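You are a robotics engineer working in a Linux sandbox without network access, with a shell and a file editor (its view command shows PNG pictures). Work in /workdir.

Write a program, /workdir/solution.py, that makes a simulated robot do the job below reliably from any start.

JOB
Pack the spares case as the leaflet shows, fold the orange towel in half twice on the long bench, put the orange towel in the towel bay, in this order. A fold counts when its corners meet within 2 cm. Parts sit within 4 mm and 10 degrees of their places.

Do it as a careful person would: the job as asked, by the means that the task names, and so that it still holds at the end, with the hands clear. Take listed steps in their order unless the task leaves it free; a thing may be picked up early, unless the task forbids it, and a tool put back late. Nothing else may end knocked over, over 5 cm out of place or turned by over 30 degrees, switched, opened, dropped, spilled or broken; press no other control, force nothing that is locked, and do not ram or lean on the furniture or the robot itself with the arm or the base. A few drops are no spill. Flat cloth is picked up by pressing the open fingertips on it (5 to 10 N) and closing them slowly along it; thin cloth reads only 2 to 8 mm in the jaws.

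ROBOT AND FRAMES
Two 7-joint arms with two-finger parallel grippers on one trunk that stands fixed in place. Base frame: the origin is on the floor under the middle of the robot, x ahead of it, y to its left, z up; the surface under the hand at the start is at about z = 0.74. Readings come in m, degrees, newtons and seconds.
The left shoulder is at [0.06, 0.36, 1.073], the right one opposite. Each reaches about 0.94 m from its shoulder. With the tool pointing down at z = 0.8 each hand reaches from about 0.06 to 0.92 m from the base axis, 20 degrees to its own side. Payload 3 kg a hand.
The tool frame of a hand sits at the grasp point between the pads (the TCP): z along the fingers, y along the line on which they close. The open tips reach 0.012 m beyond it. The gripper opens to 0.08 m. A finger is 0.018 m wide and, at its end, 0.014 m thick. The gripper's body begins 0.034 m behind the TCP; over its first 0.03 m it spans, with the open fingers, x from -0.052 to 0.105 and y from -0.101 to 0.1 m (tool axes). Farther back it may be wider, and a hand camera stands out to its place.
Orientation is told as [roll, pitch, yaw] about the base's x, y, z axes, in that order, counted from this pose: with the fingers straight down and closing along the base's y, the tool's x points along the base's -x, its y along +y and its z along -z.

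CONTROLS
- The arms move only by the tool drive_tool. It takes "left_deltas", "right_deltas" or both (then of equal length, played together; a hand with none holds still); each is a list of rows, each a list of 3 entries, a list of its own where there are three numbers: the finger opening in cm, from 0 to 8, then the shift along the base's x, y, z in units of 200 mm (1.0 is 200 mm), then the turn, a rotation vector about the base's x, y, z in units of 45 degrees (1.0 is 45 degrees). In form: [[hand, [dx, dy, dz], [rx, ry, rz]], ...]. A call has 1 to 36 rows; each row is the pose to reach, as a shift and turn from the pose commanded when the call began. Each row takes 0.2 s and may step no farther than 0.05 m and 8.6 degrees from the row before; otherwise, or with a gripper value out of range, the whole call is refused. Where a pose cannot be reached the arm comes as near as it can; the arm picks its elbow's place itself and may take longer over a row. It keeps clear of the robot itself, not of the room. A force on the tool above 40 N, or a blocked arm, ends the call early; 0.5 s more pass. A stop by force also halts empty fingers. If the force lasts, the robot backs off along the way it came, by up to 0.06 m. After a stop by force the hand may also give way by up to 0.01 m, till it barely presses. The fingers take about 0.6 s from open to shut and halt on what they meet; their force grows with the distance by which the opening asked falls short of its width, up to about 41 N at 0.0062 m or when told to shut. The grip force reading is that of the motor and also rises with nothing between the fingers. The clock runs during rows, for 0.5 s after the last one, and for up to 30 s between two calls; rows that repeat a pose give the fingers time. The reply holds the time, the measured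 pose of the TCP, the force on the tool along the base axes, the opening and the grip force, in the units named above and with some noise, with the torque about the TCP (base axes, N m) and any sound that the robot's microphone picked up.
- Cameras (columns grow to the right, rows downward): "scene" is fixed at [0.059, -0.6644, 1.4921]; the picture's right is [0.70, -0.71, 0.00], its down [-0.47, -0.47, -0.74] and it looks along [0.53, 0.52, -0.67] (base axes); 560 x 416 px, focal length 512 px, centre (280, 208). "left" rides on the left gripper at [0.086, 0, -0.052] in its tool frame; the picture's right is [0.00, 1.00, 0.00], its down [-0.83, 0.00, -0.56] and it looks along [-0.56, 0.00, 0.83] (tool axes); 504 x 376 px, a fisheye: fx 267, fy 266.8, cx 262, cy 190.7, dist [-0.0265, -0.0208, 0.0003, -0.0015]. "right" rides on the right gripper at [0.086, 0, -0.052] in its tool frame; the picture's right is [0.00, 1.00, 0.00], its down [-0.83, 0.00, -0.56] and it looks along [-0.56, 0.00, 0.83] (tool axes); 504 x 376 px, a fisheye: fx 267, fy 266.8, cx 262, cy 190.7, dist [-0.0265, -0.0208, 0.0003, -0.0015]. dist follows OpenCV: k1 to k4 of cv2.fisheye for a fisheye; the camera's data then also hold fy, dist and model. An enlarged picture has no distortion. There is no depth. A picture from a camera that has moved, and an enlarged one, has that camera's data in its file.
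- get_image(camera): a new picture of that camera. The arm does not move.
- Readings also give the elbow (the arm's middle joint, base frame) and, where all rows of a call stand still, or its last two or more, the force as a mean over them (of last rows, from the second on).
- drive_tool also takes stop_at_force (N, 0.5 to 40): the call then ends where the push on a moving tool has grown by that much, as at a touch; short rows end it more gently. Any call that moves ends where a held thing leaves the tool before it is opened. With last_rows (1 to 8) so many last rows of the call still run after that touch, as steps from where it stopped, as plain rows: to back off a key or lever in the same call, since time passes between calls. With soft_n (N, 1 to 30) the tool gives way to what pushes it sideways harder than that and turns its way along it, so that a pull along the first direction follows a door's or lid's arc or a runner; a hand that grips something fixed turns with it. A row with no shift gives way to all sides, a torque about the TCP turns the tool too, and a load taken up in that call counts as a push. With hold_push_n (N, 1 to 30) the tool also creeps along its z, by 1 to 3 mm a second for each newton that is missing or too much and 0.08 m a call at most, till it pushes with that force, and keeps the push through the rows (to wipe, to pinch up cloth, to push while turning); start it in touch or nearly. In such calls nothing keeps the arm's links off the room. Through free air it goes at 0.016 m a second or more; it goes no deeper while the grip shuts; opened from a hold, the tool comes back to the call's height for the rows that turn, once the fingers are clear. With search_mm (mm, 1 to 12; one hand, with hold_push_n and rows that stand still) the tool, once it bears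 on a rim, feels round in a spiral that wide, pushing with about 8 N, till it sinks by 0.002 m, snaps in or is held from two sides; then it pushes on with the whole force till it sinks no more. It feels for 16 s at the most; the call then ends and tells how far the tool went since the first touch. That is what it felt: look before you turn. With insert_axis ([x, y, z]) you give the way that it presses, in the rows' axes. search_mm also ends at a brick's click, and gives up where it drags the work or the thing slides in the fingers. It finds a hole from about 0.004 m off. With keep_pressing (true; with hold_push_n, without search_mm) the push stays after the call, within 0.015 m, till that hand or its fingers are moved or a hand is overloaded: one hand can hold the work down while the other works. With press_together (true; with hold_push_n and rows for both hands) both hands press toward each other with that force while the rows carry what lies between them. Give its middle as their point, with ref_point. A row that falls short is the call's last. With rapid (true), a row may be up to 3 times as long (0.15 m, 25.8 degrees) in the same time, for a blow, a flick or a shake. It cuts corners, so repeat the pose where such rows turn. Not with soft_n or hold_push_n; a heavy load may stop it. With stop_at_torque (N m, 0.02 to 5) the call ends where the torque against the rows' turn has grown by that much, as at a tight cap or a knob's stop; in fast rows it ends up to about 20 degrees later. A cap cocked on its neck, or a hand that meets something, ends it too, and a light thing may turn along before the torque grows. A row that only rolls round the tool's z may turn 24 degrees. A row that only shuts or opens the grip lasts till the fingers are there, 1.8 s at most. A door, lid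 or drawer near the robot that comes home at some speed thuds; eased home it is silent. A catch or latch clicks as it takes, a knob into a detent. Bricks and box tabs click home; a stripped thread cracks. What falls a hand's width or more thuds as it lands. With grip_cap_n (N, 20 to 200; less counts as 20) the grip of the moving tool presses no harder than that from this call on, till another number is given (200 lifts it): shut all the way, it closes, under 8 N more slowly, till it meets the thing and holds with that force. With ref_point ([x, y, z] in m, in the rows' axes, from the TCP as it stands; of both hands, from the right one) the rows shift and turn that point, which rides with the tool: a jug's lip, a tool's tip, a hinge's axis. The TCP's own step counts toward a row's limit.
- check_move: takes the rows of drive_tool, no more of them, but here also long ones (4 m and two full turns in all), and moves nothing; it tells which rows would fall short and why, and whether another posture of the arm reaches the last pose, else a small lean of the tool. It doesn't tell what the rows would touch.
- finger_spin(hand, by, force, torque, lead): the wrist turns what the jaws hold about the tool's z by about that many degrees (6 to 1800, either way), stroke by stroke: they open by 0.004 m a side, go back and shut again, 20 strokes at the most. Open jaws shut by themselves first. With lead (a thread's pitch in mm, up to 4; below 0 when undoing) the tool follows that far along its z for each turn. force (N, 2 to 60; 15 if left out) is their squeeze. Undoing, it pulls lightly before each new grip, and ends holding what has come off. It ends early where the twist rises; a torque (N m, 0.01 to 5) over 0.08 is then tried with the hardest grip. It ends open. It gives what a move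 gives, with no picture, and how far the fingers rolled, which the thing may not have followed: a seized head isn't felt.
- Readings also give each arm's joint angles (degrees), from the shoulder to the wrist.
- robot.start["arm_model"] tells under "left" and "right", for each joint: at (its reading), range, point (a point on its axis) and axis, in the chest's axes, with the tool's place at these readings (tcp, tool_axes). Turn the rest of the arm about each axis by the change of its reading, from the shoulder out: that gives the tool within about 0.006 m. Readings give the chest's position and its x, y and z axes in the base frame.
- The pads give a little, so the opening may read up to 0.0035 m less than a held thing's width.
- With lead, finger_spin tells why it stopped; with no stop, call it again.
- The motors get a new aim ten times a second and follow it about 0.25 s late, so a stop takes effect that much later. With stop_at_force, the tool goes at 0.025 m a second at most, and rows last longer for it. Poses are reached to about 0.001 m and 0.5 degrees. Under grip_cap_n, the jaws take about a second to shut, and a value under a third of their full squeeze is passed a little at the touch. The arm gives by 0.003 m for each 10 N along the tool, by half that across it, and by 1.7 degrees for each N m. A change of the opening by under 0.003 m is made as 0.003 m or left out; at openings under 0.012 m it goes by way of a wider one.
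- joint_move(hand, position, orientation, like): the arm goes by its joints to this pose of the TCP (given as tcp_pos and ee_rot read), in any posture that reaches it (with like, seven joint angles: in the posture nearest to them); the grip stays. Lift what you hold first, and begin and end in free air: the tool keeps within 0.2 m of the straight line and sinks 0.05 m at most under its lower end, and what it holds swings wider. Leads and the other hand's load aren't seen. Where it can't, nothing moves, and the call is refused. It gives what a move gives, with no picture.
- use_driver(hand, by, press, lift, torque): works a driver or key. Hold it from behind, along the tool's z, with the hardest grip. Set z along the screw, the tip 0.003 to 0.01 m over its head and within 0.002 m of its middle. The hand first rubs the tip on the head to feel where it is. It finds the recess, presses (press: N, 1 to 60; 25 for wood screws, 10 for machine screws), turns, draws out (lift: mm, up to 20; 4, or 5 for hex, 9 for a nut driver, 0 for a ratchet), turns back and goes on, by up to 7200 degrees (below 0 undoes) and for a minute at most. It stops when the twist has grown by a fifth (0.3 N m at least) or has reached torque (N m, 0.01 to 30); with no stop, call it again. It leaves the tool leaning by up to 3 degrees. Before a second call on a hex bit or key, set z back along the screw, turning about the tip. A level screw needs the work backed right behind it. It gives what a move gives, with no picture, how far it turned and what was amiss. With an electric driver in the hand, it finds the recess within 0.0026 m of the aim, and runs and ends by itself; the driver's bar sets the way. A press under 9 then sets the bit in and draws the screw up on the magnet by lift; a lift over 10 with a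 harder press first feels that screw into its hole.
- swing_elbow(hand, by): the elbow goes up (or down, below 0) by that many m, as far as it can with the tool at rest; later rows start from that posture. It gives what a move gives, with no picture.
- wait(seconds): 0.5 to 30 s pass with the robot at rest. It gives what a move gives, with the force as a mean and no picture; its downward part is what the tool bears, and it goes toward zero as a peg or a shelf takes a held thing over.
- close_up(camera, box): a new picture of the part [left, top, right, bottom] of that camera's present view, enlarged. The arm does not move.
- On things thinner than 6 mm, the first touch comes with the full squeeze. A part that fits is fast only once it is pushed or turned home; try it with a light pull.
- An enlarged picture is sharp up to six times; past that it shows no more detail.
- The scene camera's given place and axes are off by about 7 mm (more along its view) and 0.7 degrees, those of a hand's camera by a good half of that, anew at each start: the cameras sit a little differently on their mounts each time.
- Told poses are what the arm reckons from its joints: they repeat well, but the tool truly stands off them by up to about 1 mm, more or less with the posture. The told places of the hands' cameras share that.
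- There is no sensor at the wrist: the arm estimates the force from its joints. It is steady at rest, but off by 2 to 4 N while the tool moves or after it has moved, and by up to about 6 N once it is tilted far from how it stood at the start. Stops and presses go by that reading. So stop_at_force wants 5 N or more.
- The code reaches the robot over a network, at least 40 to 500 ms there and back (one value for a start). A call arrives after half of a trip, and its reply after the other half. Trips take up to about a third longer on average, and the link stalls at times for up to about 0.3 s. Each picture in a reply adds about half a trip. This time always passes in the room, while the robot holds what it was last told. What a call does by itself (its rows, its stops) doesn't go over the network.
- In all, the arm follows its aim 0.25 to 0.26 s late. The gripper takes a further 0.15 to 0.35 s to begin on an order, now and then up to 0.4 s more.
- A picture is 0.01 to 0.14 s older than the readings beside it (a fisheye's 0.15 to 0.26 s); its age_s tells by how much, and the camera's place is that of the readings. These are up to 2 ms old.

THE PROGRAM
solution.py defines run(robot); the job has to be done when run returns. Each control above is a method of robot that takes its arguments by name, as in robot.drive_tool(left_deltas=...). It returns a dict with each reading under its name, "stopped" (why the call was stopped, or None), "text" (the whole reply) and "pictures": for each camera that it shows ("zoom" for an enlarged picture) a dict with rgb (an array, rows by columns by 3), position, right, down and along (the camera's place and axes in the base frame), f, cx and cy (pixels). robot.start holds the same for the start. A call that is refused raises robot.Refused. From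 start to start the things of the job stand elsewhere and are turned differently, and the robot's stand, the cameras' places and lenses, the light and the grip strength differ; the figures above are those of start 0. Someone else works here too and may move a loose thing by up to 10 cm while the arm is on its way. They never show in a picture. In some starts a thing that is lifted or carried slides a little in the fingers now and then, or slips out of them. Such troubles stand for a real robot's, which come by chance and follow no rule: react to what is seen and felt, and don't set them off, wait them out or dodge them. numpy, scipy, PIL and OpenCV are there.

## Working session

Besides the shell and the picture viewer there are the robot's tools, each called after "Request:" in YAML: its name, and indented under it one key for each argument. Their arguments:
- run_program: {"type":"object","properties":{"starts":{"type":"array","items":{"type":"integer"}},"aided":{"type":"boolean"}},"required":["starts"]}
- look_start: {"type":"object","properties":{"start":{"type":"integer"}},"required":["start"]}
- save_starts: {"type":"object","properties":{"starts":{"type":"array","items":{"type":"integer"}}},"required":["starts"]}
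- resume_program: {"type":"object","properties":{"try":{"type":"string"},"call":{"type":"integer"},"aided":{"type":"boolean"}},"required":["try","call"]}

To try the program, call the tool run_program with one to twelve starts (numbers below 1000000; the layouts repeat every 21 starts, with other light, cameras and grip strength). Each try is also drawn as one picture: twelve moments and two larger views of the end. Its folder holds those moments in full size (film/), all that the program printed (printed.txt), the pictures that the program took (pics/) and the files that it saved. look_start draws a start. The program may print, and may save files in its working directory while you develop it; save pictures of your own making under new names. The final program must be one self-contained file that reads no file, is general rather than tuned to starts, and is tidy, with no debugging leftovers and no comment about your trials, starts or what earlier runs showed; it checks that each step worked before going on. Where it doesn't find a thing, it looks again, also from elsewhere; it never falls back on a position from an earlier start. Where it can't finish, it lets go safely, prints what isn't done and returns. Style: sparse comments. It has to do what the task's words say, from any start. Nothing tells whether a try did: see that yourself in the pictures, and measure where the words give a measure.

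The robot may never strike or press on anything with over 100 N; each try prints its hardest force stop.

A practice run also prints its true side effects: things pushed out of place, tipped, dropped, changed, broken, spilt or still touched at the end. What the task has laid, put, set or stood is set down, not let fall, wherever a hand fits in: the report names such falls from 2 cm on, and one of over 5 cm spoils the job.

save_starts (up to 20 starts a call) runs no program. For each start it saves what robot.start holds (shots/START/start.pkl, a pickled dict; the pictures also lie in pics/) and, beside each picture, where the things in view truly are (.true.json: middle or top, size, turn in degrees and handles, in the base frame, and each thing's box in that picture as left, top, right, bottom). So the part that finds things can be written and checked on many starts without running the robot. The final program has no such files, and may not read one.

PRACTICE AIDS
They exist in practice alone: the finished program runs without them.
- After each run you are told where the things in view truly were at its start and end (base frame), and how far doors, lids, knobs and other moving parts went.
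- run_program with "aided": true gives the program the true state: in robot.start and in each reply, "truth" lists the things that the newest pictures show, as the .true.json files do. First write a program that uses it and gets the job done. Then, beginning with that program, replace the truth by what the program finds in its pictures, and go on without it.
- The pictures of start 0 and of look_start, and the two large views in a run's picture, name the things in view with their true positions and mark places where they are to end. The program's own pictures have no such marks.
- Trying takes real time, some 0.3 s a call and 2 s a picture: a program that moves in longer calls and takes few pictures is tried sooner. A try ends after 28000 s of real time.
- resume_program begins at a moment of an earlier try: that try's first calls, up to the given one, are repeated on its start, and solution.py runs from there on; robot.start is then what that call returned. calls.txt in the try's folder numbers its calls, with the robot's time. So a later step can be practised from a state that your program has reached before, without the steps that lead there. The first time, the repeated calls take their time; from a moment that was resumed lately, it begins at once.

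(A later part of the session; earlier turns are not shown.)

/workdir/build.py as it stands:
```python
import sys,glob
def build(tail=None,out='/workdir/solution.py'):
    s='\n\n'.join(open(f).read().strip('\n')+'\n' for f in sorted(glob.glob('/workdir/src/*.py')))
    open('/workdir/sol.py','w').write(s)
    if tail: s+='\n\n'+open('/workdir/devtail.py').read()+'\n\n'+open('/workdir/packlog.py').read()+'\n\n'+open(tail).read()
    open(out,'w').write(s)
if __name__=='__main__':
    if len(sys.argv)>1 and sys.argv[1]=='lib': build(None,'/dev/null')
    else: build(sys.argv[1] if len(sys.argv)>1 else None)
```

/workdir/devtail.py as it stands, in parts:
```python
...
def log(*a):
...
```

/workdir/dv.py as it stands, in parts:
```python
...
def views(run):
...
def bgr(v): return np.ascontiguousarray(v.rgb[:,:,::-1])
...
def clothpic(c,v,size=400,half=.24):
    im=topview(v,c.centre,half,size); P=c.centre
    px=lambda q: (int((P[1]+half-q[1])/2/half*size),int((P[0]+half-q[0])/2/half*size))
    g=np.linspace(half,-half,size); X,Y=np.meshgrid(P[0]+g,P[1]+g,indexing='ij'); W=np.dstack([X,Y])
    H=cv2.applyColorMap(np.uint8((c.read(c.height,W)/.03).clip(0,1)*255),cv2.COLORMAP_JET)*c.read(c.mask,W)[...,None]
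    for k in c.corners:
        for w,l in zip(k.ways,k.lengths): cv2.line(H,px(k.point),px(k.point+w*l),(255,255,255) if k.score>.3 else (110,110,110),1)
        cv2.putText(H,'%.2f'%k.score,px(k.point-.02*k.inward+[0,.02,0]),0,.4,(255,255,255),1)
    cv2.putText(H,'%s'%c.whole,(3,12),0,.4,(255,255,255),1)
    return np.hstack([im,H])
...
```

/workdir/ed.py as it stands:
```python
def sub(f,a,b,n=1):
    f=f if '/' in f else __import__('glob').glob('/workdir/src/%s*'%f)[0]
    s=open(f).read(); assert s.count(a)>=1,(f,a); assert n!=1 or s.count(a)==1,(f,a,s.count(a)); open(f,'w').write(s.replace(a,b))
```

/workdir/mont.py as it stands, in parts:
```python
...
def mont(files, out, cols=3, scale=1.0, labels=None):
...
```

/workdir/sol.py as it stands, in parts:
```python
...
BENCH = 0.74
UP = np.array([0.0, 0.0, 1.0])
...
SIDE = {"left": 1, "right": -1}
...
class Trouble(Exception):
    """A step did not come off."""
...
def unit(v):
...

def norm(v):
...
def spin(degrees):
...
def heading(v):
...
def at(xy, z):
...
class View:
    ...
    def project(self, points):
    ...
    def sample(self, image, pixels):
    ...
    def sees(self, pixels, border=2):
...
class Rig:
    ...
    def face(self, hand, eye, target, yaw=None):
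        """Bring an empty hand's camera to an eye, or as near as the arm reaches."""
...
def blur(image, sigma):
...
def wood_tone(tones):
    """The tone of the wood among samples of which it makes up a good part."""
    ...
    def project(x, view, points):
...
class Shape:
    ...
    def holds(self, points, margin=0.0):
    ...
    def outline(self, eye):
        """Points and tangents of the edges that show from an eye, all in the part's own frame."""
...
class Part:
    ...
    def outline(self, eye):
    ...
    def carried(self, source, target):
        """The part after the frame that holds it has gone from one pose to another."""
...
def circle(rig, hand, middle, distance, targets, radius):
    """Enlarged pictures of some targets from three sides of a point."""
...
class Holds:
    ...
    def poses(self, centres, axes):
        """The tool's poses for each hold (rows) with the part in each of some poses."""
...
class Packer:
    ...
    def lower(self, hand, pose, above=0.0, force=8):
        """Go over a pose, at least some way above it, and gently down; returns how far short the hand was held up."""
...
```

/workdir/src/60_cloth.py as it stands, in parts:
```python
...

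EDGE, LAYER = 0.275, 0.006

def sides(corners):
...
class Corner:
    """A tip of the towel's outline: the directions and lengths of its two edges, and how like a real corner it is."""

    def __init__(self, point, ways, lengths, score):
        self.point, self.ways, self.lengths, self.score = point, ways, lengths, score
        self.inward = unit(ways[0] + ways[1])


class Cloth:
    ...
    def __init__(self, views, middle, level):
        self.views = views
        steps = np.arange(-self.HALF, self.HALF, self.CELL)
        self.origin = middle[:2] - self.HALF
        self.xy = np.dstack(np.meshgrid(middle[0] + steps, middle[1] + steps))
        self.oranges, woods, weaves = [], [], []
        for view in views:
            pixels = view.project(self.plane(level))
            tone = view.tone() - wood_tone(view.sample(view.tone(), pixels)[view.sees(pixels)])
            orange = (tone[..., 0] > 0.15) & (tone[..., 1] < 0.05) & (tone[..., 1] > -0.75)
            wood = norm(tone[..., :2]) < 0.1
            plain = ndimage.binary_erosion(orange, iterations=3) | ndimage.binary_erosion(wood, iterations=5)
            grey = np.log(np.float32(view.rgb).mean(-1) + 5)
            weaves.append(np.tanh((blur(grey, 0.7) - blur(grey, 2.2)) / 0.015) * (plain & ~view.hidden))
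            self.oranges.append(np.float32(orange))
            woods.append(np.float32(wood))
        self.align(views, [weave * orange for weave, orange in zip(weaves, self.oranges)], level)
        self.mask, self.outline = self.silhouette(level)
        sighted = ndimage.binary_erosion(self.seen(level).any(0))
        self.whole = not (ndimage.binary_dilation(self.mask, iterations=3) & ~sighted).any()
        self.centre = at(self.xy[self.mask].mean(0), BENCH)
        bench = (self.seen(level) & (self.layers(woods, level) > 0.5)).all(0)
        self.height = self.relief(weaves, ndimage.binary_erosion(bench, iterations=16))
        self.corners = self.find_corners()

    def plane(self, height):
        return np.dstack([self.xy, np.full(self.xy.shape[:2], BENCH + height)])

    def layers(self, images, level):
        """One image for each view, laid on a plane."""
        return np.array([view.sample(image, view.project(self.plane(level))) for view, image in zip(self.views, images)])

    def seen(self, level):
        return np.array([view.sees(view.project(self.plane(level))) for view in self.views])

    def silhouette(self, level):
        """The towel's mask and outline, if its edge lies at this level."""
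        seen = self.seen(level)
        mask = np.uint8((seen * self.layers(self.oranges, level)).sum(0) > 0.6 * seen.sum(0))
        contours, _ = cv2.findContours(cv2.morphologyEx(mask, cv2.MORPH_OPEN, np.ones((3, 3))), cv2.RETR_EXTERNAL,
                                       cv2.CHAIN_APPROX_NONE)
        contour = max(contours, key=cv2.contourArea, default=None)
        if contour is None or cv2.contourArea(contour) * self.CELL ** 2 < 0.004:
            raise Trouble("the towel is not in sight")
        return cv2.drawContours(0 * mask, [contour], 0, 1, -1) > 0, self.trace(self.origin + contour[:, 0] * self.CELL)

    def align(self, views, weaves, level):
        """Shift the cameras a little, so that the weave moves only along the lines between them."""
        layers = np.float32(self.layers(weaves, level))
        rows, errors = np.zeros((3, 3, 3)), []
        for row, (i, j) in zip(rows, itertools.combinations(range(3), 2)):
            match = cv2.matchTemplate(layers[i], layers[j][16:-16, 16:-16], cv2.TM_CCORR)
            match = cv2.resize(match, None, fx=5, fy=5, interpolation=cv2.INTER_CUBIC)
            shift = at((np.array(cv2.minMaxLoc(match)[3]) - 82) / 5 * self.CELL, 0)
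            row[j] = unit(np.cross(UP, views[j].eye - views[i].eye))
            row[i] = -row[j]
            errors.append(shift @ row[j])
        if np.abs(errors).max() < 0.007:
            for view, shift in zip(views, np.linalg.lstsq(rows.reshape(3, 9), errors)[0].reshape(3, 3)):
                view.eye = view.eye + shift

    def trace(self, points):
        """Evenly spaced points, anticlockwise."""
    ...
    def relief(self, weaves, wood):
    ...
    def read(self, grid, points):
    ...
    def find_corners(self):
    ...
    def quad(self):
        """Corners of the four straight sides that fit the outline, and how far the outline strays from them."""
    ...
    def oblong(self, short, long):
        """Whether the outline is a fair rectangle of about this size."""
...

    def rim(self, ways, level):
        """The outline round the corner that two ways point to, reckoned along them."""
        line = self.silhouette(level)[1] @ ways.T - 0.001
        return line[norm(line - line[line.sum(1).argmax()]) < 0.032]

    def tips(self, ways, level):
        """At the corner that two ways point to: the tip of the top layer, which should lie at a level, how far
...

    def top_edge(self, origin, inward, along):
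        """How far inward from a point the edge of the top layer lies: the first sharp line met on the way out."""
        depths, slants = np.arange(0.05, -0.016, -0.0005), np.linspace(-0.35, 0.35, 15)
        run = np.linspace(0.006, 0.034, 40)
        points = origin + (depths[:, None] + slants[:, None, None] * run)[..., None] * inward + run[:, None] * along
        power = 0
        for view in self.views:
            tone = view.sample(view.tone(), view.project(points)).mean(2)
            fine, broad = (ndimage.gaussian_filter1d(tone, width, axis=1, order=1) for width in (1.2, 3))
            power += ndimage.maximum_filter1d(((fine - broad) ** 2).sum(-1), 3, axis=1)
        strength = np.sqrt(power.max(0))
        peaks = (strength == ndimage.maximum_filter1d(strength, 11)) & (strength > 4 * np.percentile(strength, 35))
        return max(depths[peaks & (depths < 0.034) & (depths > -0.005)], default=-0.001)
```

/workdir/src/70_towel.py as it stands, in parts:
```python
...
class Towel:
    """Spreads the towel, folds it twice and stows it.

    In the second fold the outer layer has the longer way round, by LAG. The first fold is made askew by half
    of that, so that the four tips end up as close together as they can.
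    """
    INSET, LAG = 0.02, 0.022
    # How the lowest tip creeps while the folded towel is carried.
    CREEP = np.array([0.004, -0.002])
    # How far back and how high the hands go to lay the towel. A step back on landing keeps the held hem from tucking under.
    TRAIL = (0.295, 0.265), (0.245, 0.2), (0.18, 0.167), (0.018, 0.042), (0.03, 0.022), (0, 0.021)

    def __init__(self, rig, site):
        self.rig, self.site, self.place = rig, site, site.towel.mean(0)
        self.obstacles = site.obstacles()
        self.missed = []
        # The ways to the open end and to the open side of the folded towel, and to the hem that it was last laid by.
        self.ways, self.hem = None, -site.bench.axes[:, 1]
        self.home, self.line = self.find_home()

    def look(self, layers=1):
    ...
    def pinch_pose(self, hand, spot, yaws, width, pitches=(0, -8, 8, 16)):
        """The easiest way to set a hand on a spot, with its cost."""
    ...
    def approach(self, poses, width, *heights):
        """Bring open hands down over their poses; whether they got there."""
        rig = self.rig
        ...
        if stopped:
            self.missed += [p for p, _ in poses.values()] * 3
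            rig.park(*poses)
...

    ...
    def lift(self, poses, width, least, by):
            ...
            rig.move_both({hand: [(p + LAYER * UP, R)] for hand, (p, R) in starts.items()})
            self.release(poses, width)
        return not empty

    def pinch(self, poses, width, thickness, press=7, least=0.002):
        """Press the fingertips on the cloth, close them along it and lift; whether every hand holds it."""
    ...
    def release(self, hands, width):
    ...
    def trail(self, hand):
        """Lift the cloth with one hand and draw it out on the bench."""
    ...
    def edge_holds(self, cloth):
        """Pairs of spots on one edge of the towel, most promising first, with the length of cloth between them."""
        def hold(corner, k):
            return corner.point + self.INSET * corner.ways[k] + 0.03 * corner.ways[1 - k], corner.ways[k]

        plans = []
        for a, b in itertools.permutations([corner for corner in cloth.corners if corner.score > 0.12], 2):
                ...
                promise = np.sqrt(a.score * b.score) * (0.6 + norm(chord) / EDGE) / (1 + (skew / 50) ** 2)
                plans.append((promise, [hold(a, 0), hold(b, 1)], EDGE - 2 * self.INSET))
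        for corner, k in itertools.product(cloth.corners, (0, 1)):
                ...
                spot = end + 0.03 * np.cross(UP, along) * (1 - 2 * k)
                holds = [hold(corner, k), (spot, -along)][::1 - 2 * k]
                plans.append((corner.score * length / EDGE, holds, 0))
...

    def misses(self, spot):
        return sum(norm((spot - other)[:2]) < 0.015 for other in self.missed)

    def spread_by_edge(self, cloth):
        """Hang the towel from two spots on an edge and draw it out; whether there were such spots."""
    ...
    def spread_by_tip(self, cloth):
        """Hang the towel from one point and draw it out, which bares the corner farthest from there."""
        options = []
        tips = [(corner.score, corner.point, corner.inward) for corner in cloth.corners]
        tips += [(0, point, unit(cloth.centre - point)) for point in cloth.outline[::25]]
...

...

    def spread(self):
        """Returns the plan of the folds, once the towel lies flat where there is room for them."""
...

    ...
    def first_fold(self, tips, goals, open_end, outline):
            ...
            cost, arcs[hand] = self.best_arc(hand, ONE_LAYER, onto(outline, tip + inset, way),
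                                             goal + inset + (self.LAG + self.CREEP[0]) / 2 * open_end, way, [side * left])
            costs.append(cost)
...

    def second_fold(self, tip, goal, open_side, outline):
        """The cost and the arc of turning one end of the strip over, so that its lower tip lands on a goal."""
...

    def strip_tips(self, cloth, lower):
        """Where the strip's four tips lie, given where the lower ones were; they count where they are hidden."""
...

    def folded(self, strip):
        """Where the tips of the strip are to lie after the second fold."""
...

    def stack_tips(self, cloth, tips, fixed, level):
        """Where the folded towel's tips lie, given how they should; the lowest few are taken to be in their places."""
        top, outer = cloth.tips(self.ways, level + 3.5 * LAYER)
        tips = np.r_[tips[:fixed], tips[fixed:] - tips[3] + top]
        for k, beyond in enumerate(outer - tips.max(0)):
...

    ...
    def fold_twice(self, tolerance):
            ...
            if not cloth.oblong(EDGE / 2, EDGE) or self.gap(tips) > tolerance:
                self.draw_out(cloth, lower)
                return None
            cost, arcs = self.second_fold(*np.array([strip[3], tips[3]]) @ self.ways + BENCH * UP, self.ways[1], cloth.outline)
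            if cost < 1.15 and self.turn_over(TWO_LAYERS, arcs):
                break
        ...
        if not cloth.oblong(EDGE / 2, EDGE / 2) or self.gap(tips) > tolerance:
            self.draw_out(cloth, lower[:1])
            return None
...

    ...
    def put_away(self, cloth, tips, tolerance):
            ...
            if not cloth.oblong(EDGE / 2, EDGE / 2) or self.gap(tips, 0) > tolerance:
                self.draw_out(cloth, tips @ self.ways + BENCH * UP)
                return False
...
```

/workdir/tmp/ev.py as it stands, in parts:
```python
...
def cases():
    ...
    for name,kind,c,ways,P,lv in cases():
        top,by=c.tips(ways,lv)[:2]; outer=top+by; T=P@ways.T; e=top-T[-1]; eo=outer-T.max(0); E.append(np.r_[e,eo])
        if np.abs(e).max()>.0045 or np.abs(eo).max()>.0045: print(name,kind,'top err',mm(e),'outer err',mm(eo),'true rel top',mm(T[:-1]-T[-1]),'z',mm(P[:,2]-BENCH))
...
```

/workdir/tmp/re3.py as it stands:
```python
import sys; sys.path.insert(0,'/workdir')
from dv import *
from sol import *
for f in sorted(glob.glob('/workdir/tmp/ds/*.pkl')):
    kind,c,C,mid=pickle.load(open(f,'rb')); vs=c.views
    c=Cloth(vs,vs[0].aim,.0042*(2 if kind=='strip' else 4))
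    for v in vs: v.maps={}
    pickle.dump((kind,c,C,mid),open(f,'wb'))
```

```bash
cd /workdir && cat > tmp/ev2.py <<'EOF'
import sys; sys.path.insert(0,'/workdir'); sys.path.insert(0,'/workdir/tmp')
from ev import *
ims=[];labs=[]
for name,kind,c,ways,P,lv in cases():
    if name not in sys.argv[1:]: continue
    top,by,low=c.tips(ways,lv); print(name,np.round(sides(c.quad()[0]),3),c.quad()[1],c.oblong(EDGE/2,EDGE/2))
    M=P.mean(0); g=np.linspace(.06,-.06,250); X,Y=np.meshgrid(M[0]+g,M[1]+g,indexing='ij')
    px=lambda q: (int((M[1]+.06-q[1])/.12*250),int((M[0]+.06-q[0])/.12*250))
    L=[np.ascontiguousarray(v.sample(bgr(v),v.project(np.dstack([X,Y,0*X+BENCH+lv])))) for v in c.views]+[cv2.applyColorMap(np.uint8((c.read(c.height,np.dstack([X,Y]))/.04).clip(0,1)*255),cv2.COLORMAP_JET)]
    for im in L:
        for k,q in enumerate(P): cv2.circle(im,px(q),3,(0,255,0) if k==len(P)-1 else (255,0,0),1)
        cv2.drawMarker(im,px(top@ways),(255,255,255),0,7); cv2.drawMarker(im,px((top+by)@ways),(0,0,0),1,7)
        ims.append(im); labs.append(name)
mont(ims,'/workdir/tmp/o.png',4,1,labs)
EOF
python3 tmp/ev2.py 093_20_467 086_9_119 085_14_427 099_9_582
```

```text
085_14_427 [0.132 0.142 0.141 0.146] 0.004869749982056046 True
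086_9_119 [0.145 0.134 0.14  0.126] 0.009658765917327054 True
093_20_467 [0.107 0.157 0.147 0.14 ] 0.015003766348036466 False
099_9_582 [0.14  0.135 0.139 0.145] 0.011120188045795868 True
```

View /workdir/tmp/o.png

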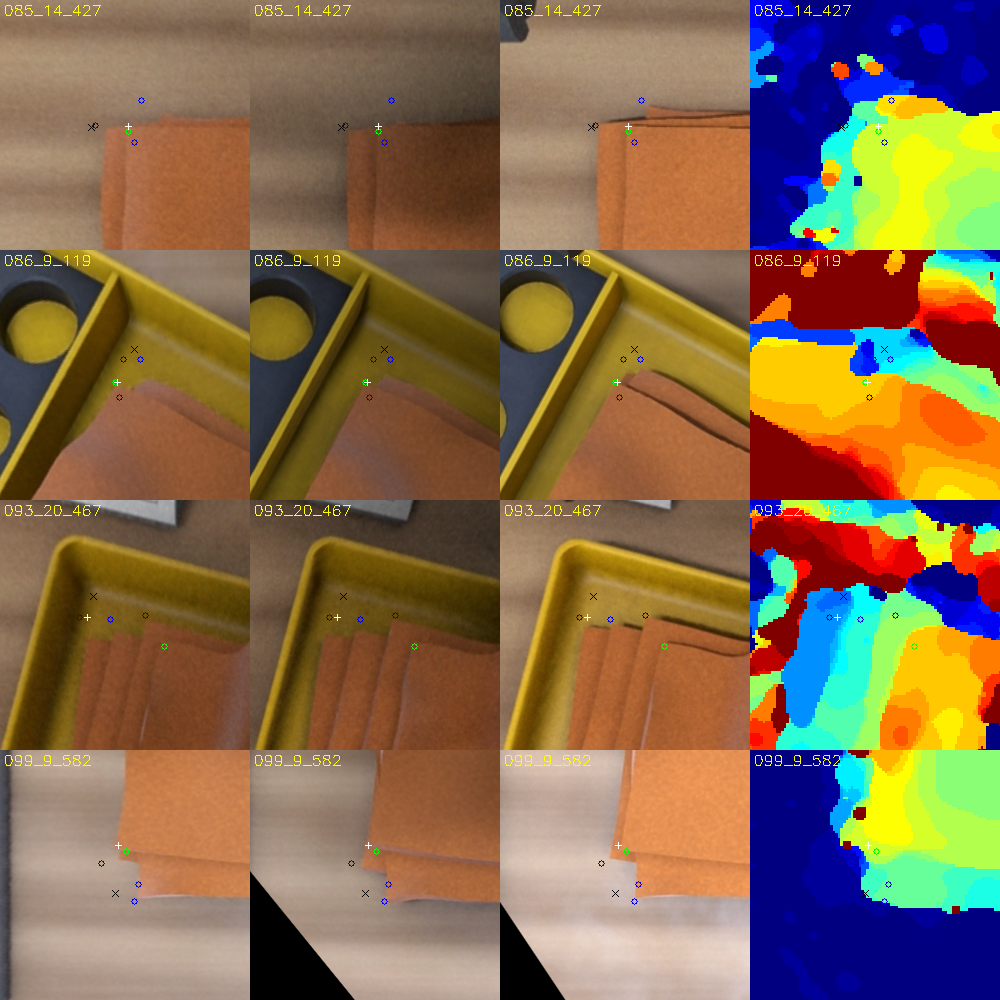

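```bash
cd /workdir && grep -n "def wood_tone" -A8 src/*.py | head -20; python3 - <<'EOF'
from ed import sub
s=open('src/60_cloth.py').read()
a=s.index("        self.oranges, woods, weaves"); b=s.index("    def align(")
s=s[:a]+'''        woods, weaves = [], []
        for view in views:
            pixels = view.project(self.plane(level))
            self.cast = wood_tone(view.sample(view.tone(), pixels)[view.sees(pixels)])
            wood = norm((view.tone() - self.cast)[..., :2]) < 0.1
            plain = ndimage.binary_erosion(self.orange(view), iterations=3) | ndimage.binary_erosion(wood, iterations=5)
            grey = np.log(np.float32(view.rgb).mean(-1) + 5)
            weaves.append(np.tanh((blur(grey, 0.7) - blur(grey, 2.2)) / 0.015) * (plain & ~view.hidden))
            woods.append(wood)
        self.align([weave * self.orange(view) for weave, view in zip(weaves, views)], level)
        self.mask, self.outline = self.silhouette(views, level)
        seen = self.seen(views, level)
        self.whole = not (ndimage.binary_dilation(self.mask, iterations=3) & ~ndimage.binary_erosion(seen.any(0))).any()
        self.centre = at(self.xy[self.mask].mean(0), BENCH)
        bench = (seen & (self.laid(views, woods, level) > 0.5)).all(0)
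        self.height = self.relief(weaves, ndimage.binary_erosion(bench, iterations=16))
        self.corners = self.find_corners()

    def orange(self, view):
        if "orange" not in view.maps:
            tone = view.tone() - self.cast
            view.maps["orange"] = (tone[..., 0] > 0.15) & (tone[..., 1] < 0.05) & (tone[..., 1] > -0.75)
        return view.maps["orange"]

    def plane(self, height):
        return np.dstack([self.xy, np.full(self.xy.shape[:2], BENCH + height)])

    def laid(self, views, images, level):
        """An image for each view, laid on a plane."""
        plane = self.plane(level)
        return np.array([view.sample(np.float32(image), view.project(plane)) for view, image in zip(views, images)])

    def seen(self, views, level):
        return np.array([view.sees(view.project(self.plane(level))) for view in views])

    def silhouette(self, views, level):
        """The towel's mask and outline, if its edge lies at this level."""
        seen = self.seen(views, level)
        mask = np.uint8((seen * self.laid(views, map(self.orange, views), level)).sum(0) > 0.6 * seen.sum(0))
        mask = cv2.morphologyEx(mask, cv2.MORPH_OPEN, np.ones((3, 3)))
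        contour = max(cv2.findContours(mask, cv2.RETR_EXTERNAL, cv2.CHAIN_APPROX_NONE)[0], key=cv2.contourArea, default=None)
        if contour is None or cv2.contourArea(contour) * self.CELL ** 2 < 0.002:
            raise Trouble("the towel is not in sight")
        return cv2.drawContours(0 * mask, [contour], 0, 1, -1) > 0, self.trace(self.origin + contour[:, 0] * self.CELL)

'''+s[b:]
s=s.replace("def align(self, views, weaves, level)","def align(self, weaves, level)").replace("        layers = np.float32(self.layers(weaves, level))\n","        views, layers = self.views, self.laid(self.views, weaves, level)\n").replace("self.layers(weaves, level)","self.laid(self.views, weaves, level)")
a=s.index("    def rim(self"); b=s.index("    def top_edge(")
s=s[:a]+'''    def tips(self, above, ways, level):
        """The tip of the top layer, which should lie at a level, and the outline round it, reckoned along two ways.

        They are those of the corner that the ways point to, of which there is a view from straight above.
        """
        rim = self.silhouette([above], level)[1] @ ways.T - 0.001
        rim = rim[norm(rim - rim[rim.sum(1).argmax()]) < 0.032]
        patch, height = np.array(list(itertools.product((0.006, 0.011, 0.016), repeat=2))), level
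        for _ in range(2):
            top = rim.max(0)
            for k in (0, 1, 0):
                top[k] = rim[:, k].max()
                top[k] -= self.top_edge(above, at(top @ ways, BENCH + height), -ways[k], -ways[1 - k]) + 0.001
            thickness = np.median(self.read(self.height, (top - patch) @ ways))
            height = np.clip(thickness - LAYER / 2, level - LAYER, level + 0.025)
        # Where too few layers lie, the top one ends farther in.
        return top - 0.04 * (thickness < 0.7 * level), rim

'''+s[b:]
s=s.replace("def top_edge(self, origin,","def top_edge(self, above, origin,").replace("""        for view in self.views:
            tone = view.sample(view.tone(), view.project(points)).mean(2)""","""        for view in (*self.views, above):
            tone = view.sample(view.tone(), view.project(points)).mean(2)""")
sub2='''    def __init__(self, point, ways, lengths, score):
        self.point, self.ways, self.lengths, self.score = point, ways, lengths, score
        self.inward = unit(ways[0] + ways[1])
'''
assert sub2 in s
s=s.replace(sub2,'''    def __init__(self, point, ways, lengths=(0, 0), score=1):
        self.point, self.lengths, self.score = at(point, BENCH), lengths, score
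        self.ways = ways if np.cross(*ways)[2] > 0 else ways[::-1]

    def hold(self, k):
        """A spot to pinch, and the way of the edge along which the ridge is to run; it won't rise across the weave."""
        return self.point + INSET * self.ways[k] + 0.031 * self.ways[1 - k], self.ways[k]
''').replace("EDGE, LAYER = 0.275, 0.006","EDGE, LAYER, INSET = 0.275, 0.006, 0.02")
open('src/60_cloth.py','w').write(s)

sub('70','    INSET, LAG = 0.02, 0.022\n','    LAG, SKEW = 0.022, 0.01\n')
sub('70','The first fold is made askew by half\n    of that, so that','The first fold is made askew by about\n    half of that, so that')
sub('70','goal + inset + (self.LAG + self.CREEP[0]) / 2 * open_end','goal + inset + self.SKEW * open_end')
sub('70','        self.missed = []\n','        # Spots where the jaws got no hold since the towel was last lifted, and spots that a hand did not get to.\n        self.missed, self.barred = [], []\n')
sub('70','self.missed += [p for p, _ in poses.values()] * 3','self.barred += [p for p, _ in poses.values()]')
sub('70','''            self.release(poses, width)
        return not empty''','''            self.release(poses, width)
        else:
            self.missed = []
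        return not empty''')
sub('70','''        def hold(corner, k):
            return corner.point + self.INSET * corner.ways[k] + 0.03 * corner.ways[1 - k], corner.ways[k]

''','')
sub('70','[hold(a, 0), hold(b, 1)], EDGE - 2 * self.INSET','[a.hold(0), b.hold(1)], EDGE - 2 * INSET')
sub('70','holds = [hold(corner, k), (spot','holds = [corner.hold(k), (spot')
sub('70','''        return sum(norm((spot - other)[:2]) < 0.015 for other in self.missed)''','''        return (sum(norm((spot - other)[:2]) < 0.025 for other in self.missed)
                + 3 * sum(norm((spot - other)[:2]) < 0.012 for other in self.barred))''')
s=open('src/70_towel.py').read()
a=s.index('''        options = []
        tips = [(corner.score'''); b=s.index("    def spread(self):")
s=s[:a]+'''        holds = [(corner.score, *corner.hold(k)) for corner in cloth.corners if corner.score > 0.1 for k in (0, 1)]
        for point in cloth.outline[::15]:
            inward = unit(cloth.centre - point)
            holds.append((0, point + 0.036 * inward, spin(45 * len(self.missed)) @ inward))
        options = []
        for (score, spot, way), hand in itertools.product(holds, SIDE):
            pose, cost = self.pinch_pose(hand, spot, heading(way) + np.array([0, 180]), 0.042)
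            worth = score + 3 * norm(spot - cloth.centre) - max(cost, 0.5) - 5 * (cost > 0.9) - 0.5 * self.misses(spot)
            options.append((worth, hand, pose))
        worth, hand, pose = max(options, key=lambda option: option[0])
        if worth < -3:
            raise Trouble("the towel lies out of reach")
        if self.pinch({hand: pose}, 0.042, max(cloth.read(cloth.height, pose[0]), 0) + 0.012):
            self.trail(hand)

    def draw_out(self, cloth, corners=None):
        """One step toward a flat towel; by the corners of its top layer, if these are known."""
        cloth.corners = corners or cloth.corners
        if not self.spread_by_edge(cloth):
            self.spread_by_tip(cloth)

'''+s[b:]
a=s.index("    def strip_tips("); b=s.index("    def folded(")
s=s[:a]+'''    def corner_tips(self, cloth, ways, level):
        """Look straight down on a corner of the folded towel; returns its top tip and the outline there."""
        hand = cloth.views[0].hand
        spot = at(cloth.outline[(cloth.outline @ ways.sum(0)).argmax()] - 0.005 * ways.sum(0), BENCH + level)
        self.rig.face(hand, spot + 0.25 * UP, spot)
        return cloth.tips(self.rig.look(hand, spot, 0.08), ways, level)

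    def top_corner(self, tip, sign=1):
        ways = self.ways * [[-sign], [-1]]
        return Corner(tip @ self.ways + 0.004 * ways.sum(0), ways)

    def strip_tips(self, cloth, lower):
        """Where the strip's four tips lie, given where the lower ones were; they count where they are hidden."""
        ends = []
        for tip, sign in zip(lower, ([1, 1], [-1, 1])):
            top, rim = self.corner_tips(cloth, self.ways * np.c_[sign], 1.5 * LAYER)
            outer, bare = rim.max(0), rim[rim[:, 0] > top[0] + 0.005]
            tip = np.where(outer - top > 0.004, outer, np.minimum(tip * sign, outer))
            if outer[0] > top[0] + 0.009:
                tip[1] = bare[:, 1].max()
            ends.append(np.array([tip, top]) * sign)
        return np.r_[ends[0], ends[1][::-1]]

'''+s[b:]
open('src/70_towel.py','w').write(s)
sub('70','''        top, outer = cloth.tips(self.ways, level + 3.5 * LAYER)
''','''        top, rim = self.corner_tips(cloth, self.ways, level + 3.5 * LAYER)
        outer = rim.max(0)
''')
sub('70','''                self.draw_out(cloth, lower)
''','''                self.draw_out(cloth, [self.top_corner(strip[1]), self.top_corner(strip[2], -1)])
''')
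sub('70','self.draw_out(cloth, lower[:1])','self.draw_out(cloth, [self.top_corner(tips[3])])')
sub('70','self.draw_out(cloth, tips @ self.ways + BENCH * UP)','self.draw_out(cloth, [self.top_corner(tips[3])])')
sub('70','''            cost, arcs = self.second_fold(*np.array([strip[3], tips[3]]) @ self.ways + BENCH * UP, self.ways[1], cloth.outline)
''','''            tip, goal = np.array([strip[3], tips[3] - self.DRIFT]) @ self.ways + BENCH * UP
            cost, arcs = self.second_fold(tip, goal, self.ways[1], cloth.outline)
''')
sub('70','''    # How the lowest tip creeps while the folded towel is carried.
    CREEP = np.array([0.004, -0.002])''','''    # How the top tip drifts as it falls in the second fold, and how the lowest creeps while the towel is carried.
    DRIFT, CREEP = np.array([0, -0.004]), np.array([0.004, -0.002])''')
EOF
grep -n "inward" src/70_towel.py; cat exp_t30.py; sed -i 's/k.point-.02\*k.inward/k.point-.014*(k.ways[0]+k.ways[1])/' dv.py; python3 build.py lib; python3 tmp/re3.py;  sed -i 's/top,by=c.tips(ways,lv)\[:2\]; outer=top+by;/top,rim=c.tips(c.views[2],ways,lv); outer=rim.max(0);/' tmp/ev.py; python3 tmp/ev.py
```

```text
src/12_colours.py:20:def wood_tone(tones):
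src/12_colours.py-21-    """The tone of the wood among samples of which it makes up a good part."""
src/12_colours.py-22-    warm = tones[(tones[:, 0] > 0.05) & (tones[:, 0] - tones[:, 1] > 0.2) & (tones[:, 1] > -0.6)]
src/12_colours.py-23-    if len(warm) < 0.02 * len(tones) + 10:
src/12_colours.py-24-        raise Trouble("the bench is not in sight")
src/12_colours.py-25-    return np.median(warm[warm[:, 0] <= np.percentile(warm[:, 0], 60)], axis=0)
src/12_colours.py-26-
src/12_colours.py-27-
src/12_colours.py-28-def classify(tone, wood):
288:            inward = unit(cloth.centre - point)
289:            holds.append((0, point + 0.036 * inward, spin(45 * len(self.missed)) @ inward))
LIMIT=750
_get=Spy.__getattr__
def _limited(s,name):
    if s.__dict__.get('time',0)>LIMIT: raise SystemExit('dev limit')
    return _get(s,name)
Spy.__getattr__=_limited
def run(robot):
    robot=spy(robot)
    try:
        rig=Rig(robot); calibrate(rig); site=look_round(rig,find_site); packer=Packer(rig,site); packer.survey()
        log('stowed',fold_and_stow(rig,site,packer))
    finally: log('END towel',_tc(),'t',robot.time,'real',time.time()-T0)
058_1_325 strip top err [-5, 6] outer err [-4, 3] true rel top [[-4, 3]] z [4, 11]
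058_8_519 strip top err [25, -10] outer err [-2, -2] true rel top [[27, -11]] z [3, 5]
058_8_534 stack top err [8, 34] outer err [-4, -3] true rel top [[-16, 39], [11, 29], [8, 34]] z [4, 6, 21, 23]
058_8_550 stack top err [-2, -5] outer err [1, -4] true rel top [[-18, 2], [1, 23], [8, -6]] z [3, 3, 7, 56]
059_10_113 stack top err [0, -5] outer err [-1, -5] true rel top [[4, 20], [3, 25], [1, 21]] z [4, 9, 15, 24]
059_10_129 stack top err [-1, -3] outer err [-1, -7] true rel top [[-5, -20], [-8, 20], [-5, -16]] z [3, 3, 8, 21]
059_10_144 stack top err [-4, -1] outer err [-2, -8] true rel top [[-7, -23], [-7, 19], [-9, -22]] z [3, 3, 8, 22]
059_10_159 stack top err [-2, -1] outer err [-2, -8] true rel top [[-9, -28], [-7, 18], [-12, -24]] z [3, 3, 7, 17]
059_10_179 stack top err [-1, 0] outer err [-1, -5] true rel top [[-17, -18], [-4, 18], [-14, -21]] z [8, 8, 12, 17]
085_14_300 strip top err [15, 14] outer err [4, 4] true rel top [[18, 13]] z [3, 4]
085_14_300 strip top err [35, 9] outer err [6, -2] true rel top [[39, 25]] z [3, 24]
085_14_367 strip top err [0, 4] outer err [2, 6] true rel top [[-10, -6]] z [6, 14]
085_14_367 strip top err [0, 1] outer err [-6, 2] true rel top [[19, -27]] z [3, 12]
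093_20_467 stack top err [-36, -2] outer err [-3, -5] true rel top [[3, 43], [6, 28], [12, 13]] z [10, 14, 20, 25]
099_13_312 strip top err [0, 18] outer err [-3, 0] true rel top [[12, 33]] z [3, 30]
099_13_312 strip top err [-6, 27] outer err [-6, -1] true rel top [[-5, 62]] z [3, 15]
099_13_397 strip top err [-2, 5] outer err [-3, 8] true rel top [[10, -10]] z [12, 27]
099_19_289 stack top err [-1, 7] outer err [-11, -7] true rel top [[11, -40], [5, -28], [1, 12]] z [3, 7, 11, 19]
099_9_582 stack top err [-2, 4] outer err [-3, -6] true rel top [[16, -7], [7, 12], [24, -6]] z [3, 9, 16, 25]
68 [0.89705882 0.83823529 0.94117647 0.85294118] [(np.float64(-0.5), np.float64(1.5)), (np.float64(-0.0), np.float64(1.8)), (np.float64(-1.0), np.float64(1.8)), (np.float64(-0.8), np.float64(1.9))]
```

```bash
cd /workdir && python3 - <<'EOF'
from ed import sub
sub('60','''            thickness = np.median(self.read(self.height, (top - patch) @ ways))
            height = np.clip(thickness - LAYER / 2, level - LAYER, level + 0.025)
''','''            height = np.median(self.read(self.height, (top - patch) @ ways)) - LAYER / 2
            height = np.clip(height, level - LAYER, level + 0.025)
''')
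sub('60',"return top - 0.04 * (thickness < 0.7 * level), rim","return top - 0.04 * (np.median(self.read(self.height, (top - patch - 0.01) @ ways)) < 0.85 * level), rim")
sub('60',"np.arange(0.05, -0.016","np.arange(0.052, -0.016")
sub('60',"(depths < 0.034)","(depths < 0.043)")
EOF
python3 build.py lib; python3 tmp/ev.py | grep -v "059_10"; cat src/55_packing.py
```

```text
058_1_325 strip top err [-5, 6] outer err [-4, 3] true rel top [[-4, 3]] z [4, 11]
058_8_519 strip top err [25, -10] outer err [-2, -2] true rel top [[27, -11]] z [3, 5]
058_8_550 stack top err [-2, -5] outer err [1, -4] true rel top [[-18, 2], [1, 23], [8, -6]] z [3, 3, 7, 56]
085_14_300 strip top err [15, 14] outer err [4, 4] true rel top [[18, 13]] z [3, 4]
085_14_300 strip top err [4, 15] outer err [6, -2] true rel top [[39, 25]] z [3, 24]
085_14_367 strip top err [0, 4] outer err [2, 6] true rel top [[-10, -6]] z [6, 14]
085_14_367 strip top err [0, 1] outer err [-6, 2] true rel top [[19, -27]] z [3, 12]
093_20_467 stack top err [-36, -2] outer err [-3, -5] true rel top [[3, 43], [6, 28], [12, 13]] z [10, 14, 20, 25]
099_13_312 strip top err [-7, -8] outer err [-3, 0] true rel top [[12, 33]] z [3, 30]
099_13_312 strip top err [-6, 27] outer err [-6, -1] true rel top [[-5, 62]] z [3, 15]
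099_13_397 strip top err [-2, 5] outer err [-3, 8] true rel top [[10, -10]] z [12, 27]
099_19_289 stack top err [-1, 7] outer err [-11, -7] true rel top [[11, -40], [5, -28], [1, 12]] z [3, 7, 11, 19]
099_9_582 stack top err [-2, 4] outer err [-3, -6] true rel top [[16, -7], [7, 12], [24, -6]] z [3, 9, 16, 25]
68 [0.91176471 0.85294118 0.94117647 0.85294118] [(np.float64(-0.4), np.float64(1.6)), (np.float64(-0.1), np.float64(1.8)), (np.float64(-1.0), np.float64(1.8)), (np.float64(-0.8), np.float64(1.9))]
# ---------------------------------------------------------------- packing the case

class Packer:
    """Takes the parts to their pockets, by way of the bench where one move will not do."""

    def __init__(self, rig, site):
        self.rig, self.site = rig, site
        self.packed, self.set_down, self.shunned, self.doubted = set(), set(), [], []
        self.last_seen, self.case_known, self.rechecked = {}, False, set()

    # Keeping track of the parts and the case

    def note(self, shape, part):
        site = self.site
        self.packed.discard(shape)
        if not part:
            self.last_seen[shape] = site.parts.pop(shape).centre if shape in site.parts else self.last_seen.get(shape)
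            return
        site.parts[shape] = part
        if shape in self.set_down and site.seated(part):
            self.packed.add(shape)

    def update(self, views, middle, reach):
        """Check the known parts against some pictures, and seek the others in them."""
        for view in views:
            weigh(view, self.site)
        for a, b in itertools.combinations(self.doubted, 2):
            if a.shape is b.shape and norm(a.centre - b.centre) < 0.015:
                explain(a, views)
        for shape in sorted(SHAPES, key=lambda shape: (shape not in self.packed, MATERIALS.index(shape.key))):
            part = self.site.parts.get(shape)
            if part and shape not in self.packed and sum(view.sees(view.project(part.skin())).all() for view in views) > 1:
                part = confirm(part, self.site, views)
                self.note(shape, part)
            if not part:
                part = find_part(shape, self.site, views, middle, reach)
                self.note(shape, part)
            if part:
                explain(part, views, shape in self.packed)

    def survey(self):
        rig, site = self.rig, self.site
        middle = at(site.board.centre, BENCH + 0.02) + 0.04 * site.bench.axes[:, 0]
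        views = circle(rig, "left", middle, 0.4, [middle + k * 0.11 * site.board.axes[:, 1] for k in (-1, 1)], 0.2)
        site.board, _ = snap_slab(site.board, views, rectangle(BOARD_HALF, BOARD_TOP), [0.008, 0.004, 0.002, 0.0015],
                                  mount=rig.mount["left"])
        self.update(views, site.board.centre, 0.36)

    def survey_case(self):
        """Find the case's exact place; returns the pictures of it."""
        rig, site = self.rig, self.site
        for attempt in range(3):
            if attempt:
                rig.park(*SIDE)
                self.move_case(look_round(rig, lambda mosaic: find_case(mosaic, site.bench)))
            middle = at(site.case.world(FOAM_MIDDLE), FOAM)
            views = circle(rig, "right", middle, 0.3, [middle], 0.13)
            mount = rig.mount["right"].copy()
            case, support = fit_case(site.case, [masked(view, site.parts.values()) for view in views], self.unpacked(), 0.03,
                                     None if self.packed else mount)
            if support > 0.35:
                rig.mount["right"], self.case_known = mount, True
                self.move_case(case)
                return views
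        raise Trouble("the case is not in sight")

    def unpacked(self):
        return [shape for shape in SHAPES if shape not in self.packed]

    def move_case(self, case):
        old, self.site.case = self.site.case, case
        for shape, part in self.site.parts.items():
            if old.distance(part.centre) < 0:
                self.site.parts[shape] = part.carried((old.centre, old.axes), (case.centre, case.axes))

    def search(self, shape):
        """Look where a part was last seen, then farther and farther from there."""
        site = self.site
        last = self.last_seen.get(shape)
        last = at(site.board.centre if last is None else last, BENCH + 0.02)
        places = [at(site.bench.world([x, y, 0]), BENCH + 0.02) for x in np.arange(-0.82, 0.2, 0.25) for y in (-0.29, -0.05)]
        for place in [last] + sorted(places, key=lambda place: norm(place - last)):
            hand = "left" if place[1] > 0 else "right"
            if norm((place - SHOULDER[hand])[:2]) < 0.9:
                self.update(circle(self.rig, hand, place, 0.33, [place], 0.17), place, 0.24)
            if shape in site.parts:
                return
        self.doubted.clear()
        raise Trouble(f"the {shape.name} is not in sight")

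    def glance(self, hand, part):
        """Look closely at a part and note where it is now."""
        shape = part.shape
        view = self.rig.look(hand, part.centre, shape.height / 2 + 0.025)
        weigh(view, self.site)
        view = masked(view, self.site.parts.values(), part)
        found = confirm(part, self.site, [view]) or find_part(shape, self.site, [view], part.centre, 0.05)
        if found:
            found = orient(found, view)
        else:
            self.doubted.append(part)
        self.note(shape, found)
        return found

    def examine(self, part, ways):
        """Glance at a part along the easiest of some ways."""
        eyes = part.centre + 0.24 * unit(ways)
        hand, eye = min(itertools.product(SIDE, eyes), key=lambda option: viewpoint(*option, part.centre, 0)[1])
        self.rig.park(OTHER[hand])
        self.rig.face(hand, eye, part.centre)
        return self.glance(hand, part)

    def inspect(self):
        """Look at all the pockets again, and closely at those in doubt."""
        site, views = self.site, self.survey_case()
        for view in views:
            weigh(view, site)
        for shape in [shape for shape in SHAPES if shape in self.packed]:
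            seat = site.seat(shape)
            self.note(shape, confirm(seat, site, [masked(view, site.parts.values(), seat) for view in views]))
            for yaw in (180, 90, 270):
                if shape not in self.packed:
                    self.examine(seat, [UP + 0.4 * bearing(yaw + by) for by in (0, -40, 40)])

    # Moving

    def travel(self, hand, terrain, pose, lift, load=np.zeros((0, 3)), grip=None):
        """Cross over all that is on the bench, no higher than need be, and stop at least some way above a pose."""
        rig, bench, start, routes = self.rig, self.site.bench, self.rig.pose(hand), []
        points = np.r_[terrain.SKIN + 0.06 * terrain.WAYS, load]
        (middle,), (turned,) = route(hand, start, pose, [0.5])
        for pull in (0, 0.1, 0.2):
            stops = [start, (middle - pull * bench.axes[:, 1], turned), pose]
            p, R = (np.concatenate(stack) for stack in zip(*[route(hand, *leg, np.linspace(0, 1, 20))
                                                            for leg in zip(stops, stops[1:])]))
            height = 0.025 - terrain.headroom(points @ R.transpose(0, 2, 1) + p[:, None] * [1, 1, 0])[:, 1].min()
            routes.append((height + pull * (0.4 if bench.distance(stops[1][0]) < -0.1 else 9), height, stops))
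        _, height, (start, middle, end) = min(routes, key=lambda option: option[0])
        hover = max(pose[0][2] + lift, TALLEST - (points @ pose[1][2]).min())
        if start[0][2] < height - 0.01:
            self.rise(hand, height - start[0][2])
            if len(load):
                self.check_grip(hand)
        stops = [(at(middle[0], max(height, (start[0][2] + hover) / 2)), middle[1]), (at(end[0], max(height, hover)), end[1])]
        stops += [(at(end[0], hover), end[1])] * int(height > hover + 0.02)
        rig.go({hand: stops}, grip=grip, rest=1)

    def lower(self, hand, pose, above=0.0, force=8):
        """Go over a pose, at least some way above it, and gently down; returns how far short the hand was held up."""
        rig, (p, R) = self.rig, pose
        for _ in range(2):
            start = rig.pose(hand)
            top = max(start[0][2] - p[2], above)
            over = at(start[0], p[2] + top), start[1]
            count = int(rows_needed(hand, over, (p + top * UP, R))) + 1
            poses = [over, *zip(*route(hand, over, (p + top * UP, R), np.arange(1, count + 1) / count))]
            heights = np.r_[np.arange(top - 0.005, 0.008, -0.005), np.arange(min(top, 0.008) - 0.002, 0, -0.002), 0]
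            poses += [(p + height * UP, R) for height in heights]
            if not rig.drive({hand: [(*stop, rig.asked[hand]) for stop in poses]}, stop_at_force=force):
                return 0.0
            if rig.asked[hand] == 0 and not self.holding(hand):
                break
            above = 0.0
        return rig.pose(hand)[0][2] - p[2]

    def feel_in(self, hand, pose):
        """Feel round the rim of a pocket till the part sinks; returns how far short of its pose the hand stays."""
        self.check_grip(hand)
        self.rig.set_grip([hand], [0] * 3, hold_push_n=6, search_mm=4, insert_axis=[0, 0, -1])
        return self.rig.pose(hand)[0][2] - pose[0][2]

    def rise(self, hand, by):
        p, R = self.rig.pose(hand)
        self.rig.move(hand, (p + min(by, 0.012) * UP, R), (p + by * UP, R), rest=1)

    def holding(self, hand):
        return self.rig.asked[hand] == 0 and self.rig.opening(hand) > 0.003

    def check_grip(self, hand):
        if not self.holding(hand):
            raise Trouble("the part has slipped out")

    def pick(self, part, terrain, move):
        """Returns the gripped part in the tool's frame, or None if it is not where it was thought to be."""
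        rig, hand, shape = self.rig, move.hand, part.shape
        rig.park(OTHER[hand])
        rig.untwist(hand)
        self.travel(hand, terrain, move.pose, 0.06, grip=move.girth + 2 * PLAY)
        found = self.glance(hand, part)
        if not found or shape in self.packed or norm(found.centre - part.centre) > 0.006 or angle(found.axis, part.axis) > 12:
            return None
        change = turn(swing(part.axis, found.axis)) if shape.round else found.axes @ part.axes.T
        move.pose = found.centre + change @ (move.pose[0] - part.centre), change @ move.pose[1]
        if self.lower(hand, move.pose) > 0.003:
            raise Trouble("something is in the way")
        rig.set_grip([hand], [0, 0])
        if not (0.5 * move.width if shape.soft else move.width - 0.005) < rig.opening(hand) < move.girth + 0.004:
            self.doubted.append(found)
            raise Trouble("the part is not gripped")
        p, R = rig.pose(hand)
        return Part(shape, (found.centre - p) @ R * [1, 0, 1], move.hold.R[0].T)

    def measure(self, move, held):
        """Look at the part in the hand and at the case below it; returns the part in the tool's frame."""
        rig, site, hand, shape = self.rig, self.site, move.hand, held.shape
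        self.check_grip(hand)
        pose = rig.pose(hand)
        expected = held.carried(ORIGIN, pose)
        view = masked(rig.look(hand, expected.centre, shape.height / 2 + 0.018), site.parts.values(), expected)
        part = fit_held(expected, view, min((rig.opening(hand) + 0.0012) / move.width, 1) if shape.soft else 1)
        if not move.goals.in_case:
            change = turn(swing(expected.axis, part.axis)) if part and angle(expected.axis, part.axis) > 8 else np.eye(3)
            return expected.carried(pose, (pose[0], change @ pose[1])).carried(pose, ORIGIN)
        part = part or expected
        view = masked(rig.look(hand, at(site.seat(shape).centre, FOAM), 0.075), [part, *site.parts.values()])
        case, support = snap_slab(site.case, [view], foam_edges(self.unpacked()), [0.003, 0.002, 0.0015], yellowness, firm=True)
        if support > 0.22:
            self.move_case(case)
        elif support < 0.1 or shape not in self.rechecked:
            self.rechecked.add(shape)
            self.case_known = False
            raise Trouble("the case may have moved")
        return part.carried(pose, ORIGIN)

    def aim(self, move, terrain, held):
        """The pose in which to let go of a part, given how it sits in the hand."""
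        goals = pocket_goals(self.site, held.shape) if move.goals.in_case else move.goals
        hold = Holds(held.local(np.zeros((1, 3))), held.axes.T[None], move.hold.width, move.hold.girth, 0)
        p, R = (stack[0] for stack in hold.poses(goals.centres, goals.axes))
        cost = goals.costs(move.hand, terrain, hold, lenient=True)[0]
        cost += 0.02 * angle(R[..., 0], move.goal[1][:, 0]) + 10 * norm((p - move.goal[0])[:, :2])
        if cost.min() > move.cost + 2.5:
            raise Trouble("the part has slid too far in the fingers")
        return p[cost.argmin()], R[cost.argmin()]

    def place(self, held, terrain, move):
        """Carry a gripped part to its goal; returns it as let go."""
        rig, hand, into_case = self.rig, move.hand, move.goals.in_case

        def gap():
            return (FOAM if into_case else BENCH) + 0.006 - held.carried(ORIGIN, move.goal).bottom()

        self.travel(hand, terrain, move.goal, 0.03, held.skin())
        for _ in range(3):
            self.check_grip(hand)
            self.lower(hand, (move.goal[0] + gap() * UP, move.goal[1]))
            held = self.measure(move, held)
            p, R = move.goal = self.aim(move, terrain, held)
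            if into_case:
                if self.lower(hand, move.goal, gap() - 0.002, 6) < 0.003 or self.feel_in(hand, move.goal) < 0.003:
                    break
            elif self.lower(hand, (p - 0.003 * UP, R), gap(), 6) < 0.014:
                break
        else:
            self.case_known = not into_case
            raise Trouble("the part does not go down")
        self.check_grip(hand)
        part = held.carried(ORIGIN, rig.pose(hand))
        rig.set_grip([hand], [move.girth + 2 * move.goals.play] * 2)
        self.rise(hand, 0.065)
        return self.site.seat(part.shape) if into_case else part.moved(np.r_[0, 0, BENCH - part.bottom(), 0, 0, 0])

    def give_up(self, shape, terrain, move):
        """Put a part that is still in the hand back where it came from, and forget where it is."""
        rig, hand = self.rig, move.hand
        if self.holding(hand) and rig.miss(hand, *move.pose) > 0.005:
            try:
                self.travel(hand, terrain, move.pose, 0.03, box_corners([-0.02] * 3, [0.02, 0.02, 0.06]))
            except Trouble:
                move.pose = at(rig.pose(hand)[0], BENCH + TIP), rig.pose(hand)[1]
            if self.holding(hand):
                self.lower(hand, move.pose, force=6)
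        self.note(shape, None)
        if rig.asked[hand] == 0:
            self.last_seen[shape] = rig.pose(hand)[0]
            rig.set_grip([hand], [move.girth + 2 * PLAY] * 2)
        self.rise(hand, 0.08)
        self.shunned.append(move.pose)

    def transfer(self, part):
        shape, terrain = part.shape, Terrain(self.site, part.shape)
        move = plan_move(self.site, terrain, part, self.shunned)
        if not move and self.site.seated(part):
            self.set_down.add(shape)
            self.note(shape, part)
            return
        if not move and part.score > 0.6:
            raise Trouble(f"there is no room to take the {shape.name}")
        if not move:
            self.doubted.append(part)
            self.note(shape, None)
            return
        try:
            held = self.pick(part, terrain, move)
            if held:
                del self.site.parts[shape]
                self.set_down.discard(shape)
                part = self.site.parts[shape] = self.place(held, terrain, move)
                if move.goals.in_case:
                    self.set_down.add(shape)
                    self.glance(move.hand, part)
        except FAULTS:
            self.give_up(shape, terrain, move)

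    def pack(self, shape):
        for _ in range(10):
            if not self.case_known:
                self.survey_case()
            if shape not in self.site.parts:
                self.search(shape)
            if shape in self.packed:
                return
            part = self.site.parts[shape]
            if shape.key in TWO_FACED and 50 < part.tilt() < 130:
                part = self.examine(part, [UP + end * part.axis for end in (1, -1)])
            if part:
                self.transfer(part)

    def pack_all(self):
        """Go through the leaflet's steps, then again for whatever a last look finds amiss; returns what is left."""
        for attempt in range(3):
            wanted = self.unpacked()
            for shape in wanted:
                try:
                    self.pack(shape)
                except FAULTS as trouble:
                    print(f"Passing over a part for now: {trouble}.")
                    self.rig.park(*SIDE)
            self.inspect()
            if not self.unpacked() or (attempt and self.unpacked() == wanted):
                break
        return self.unpacked()
```

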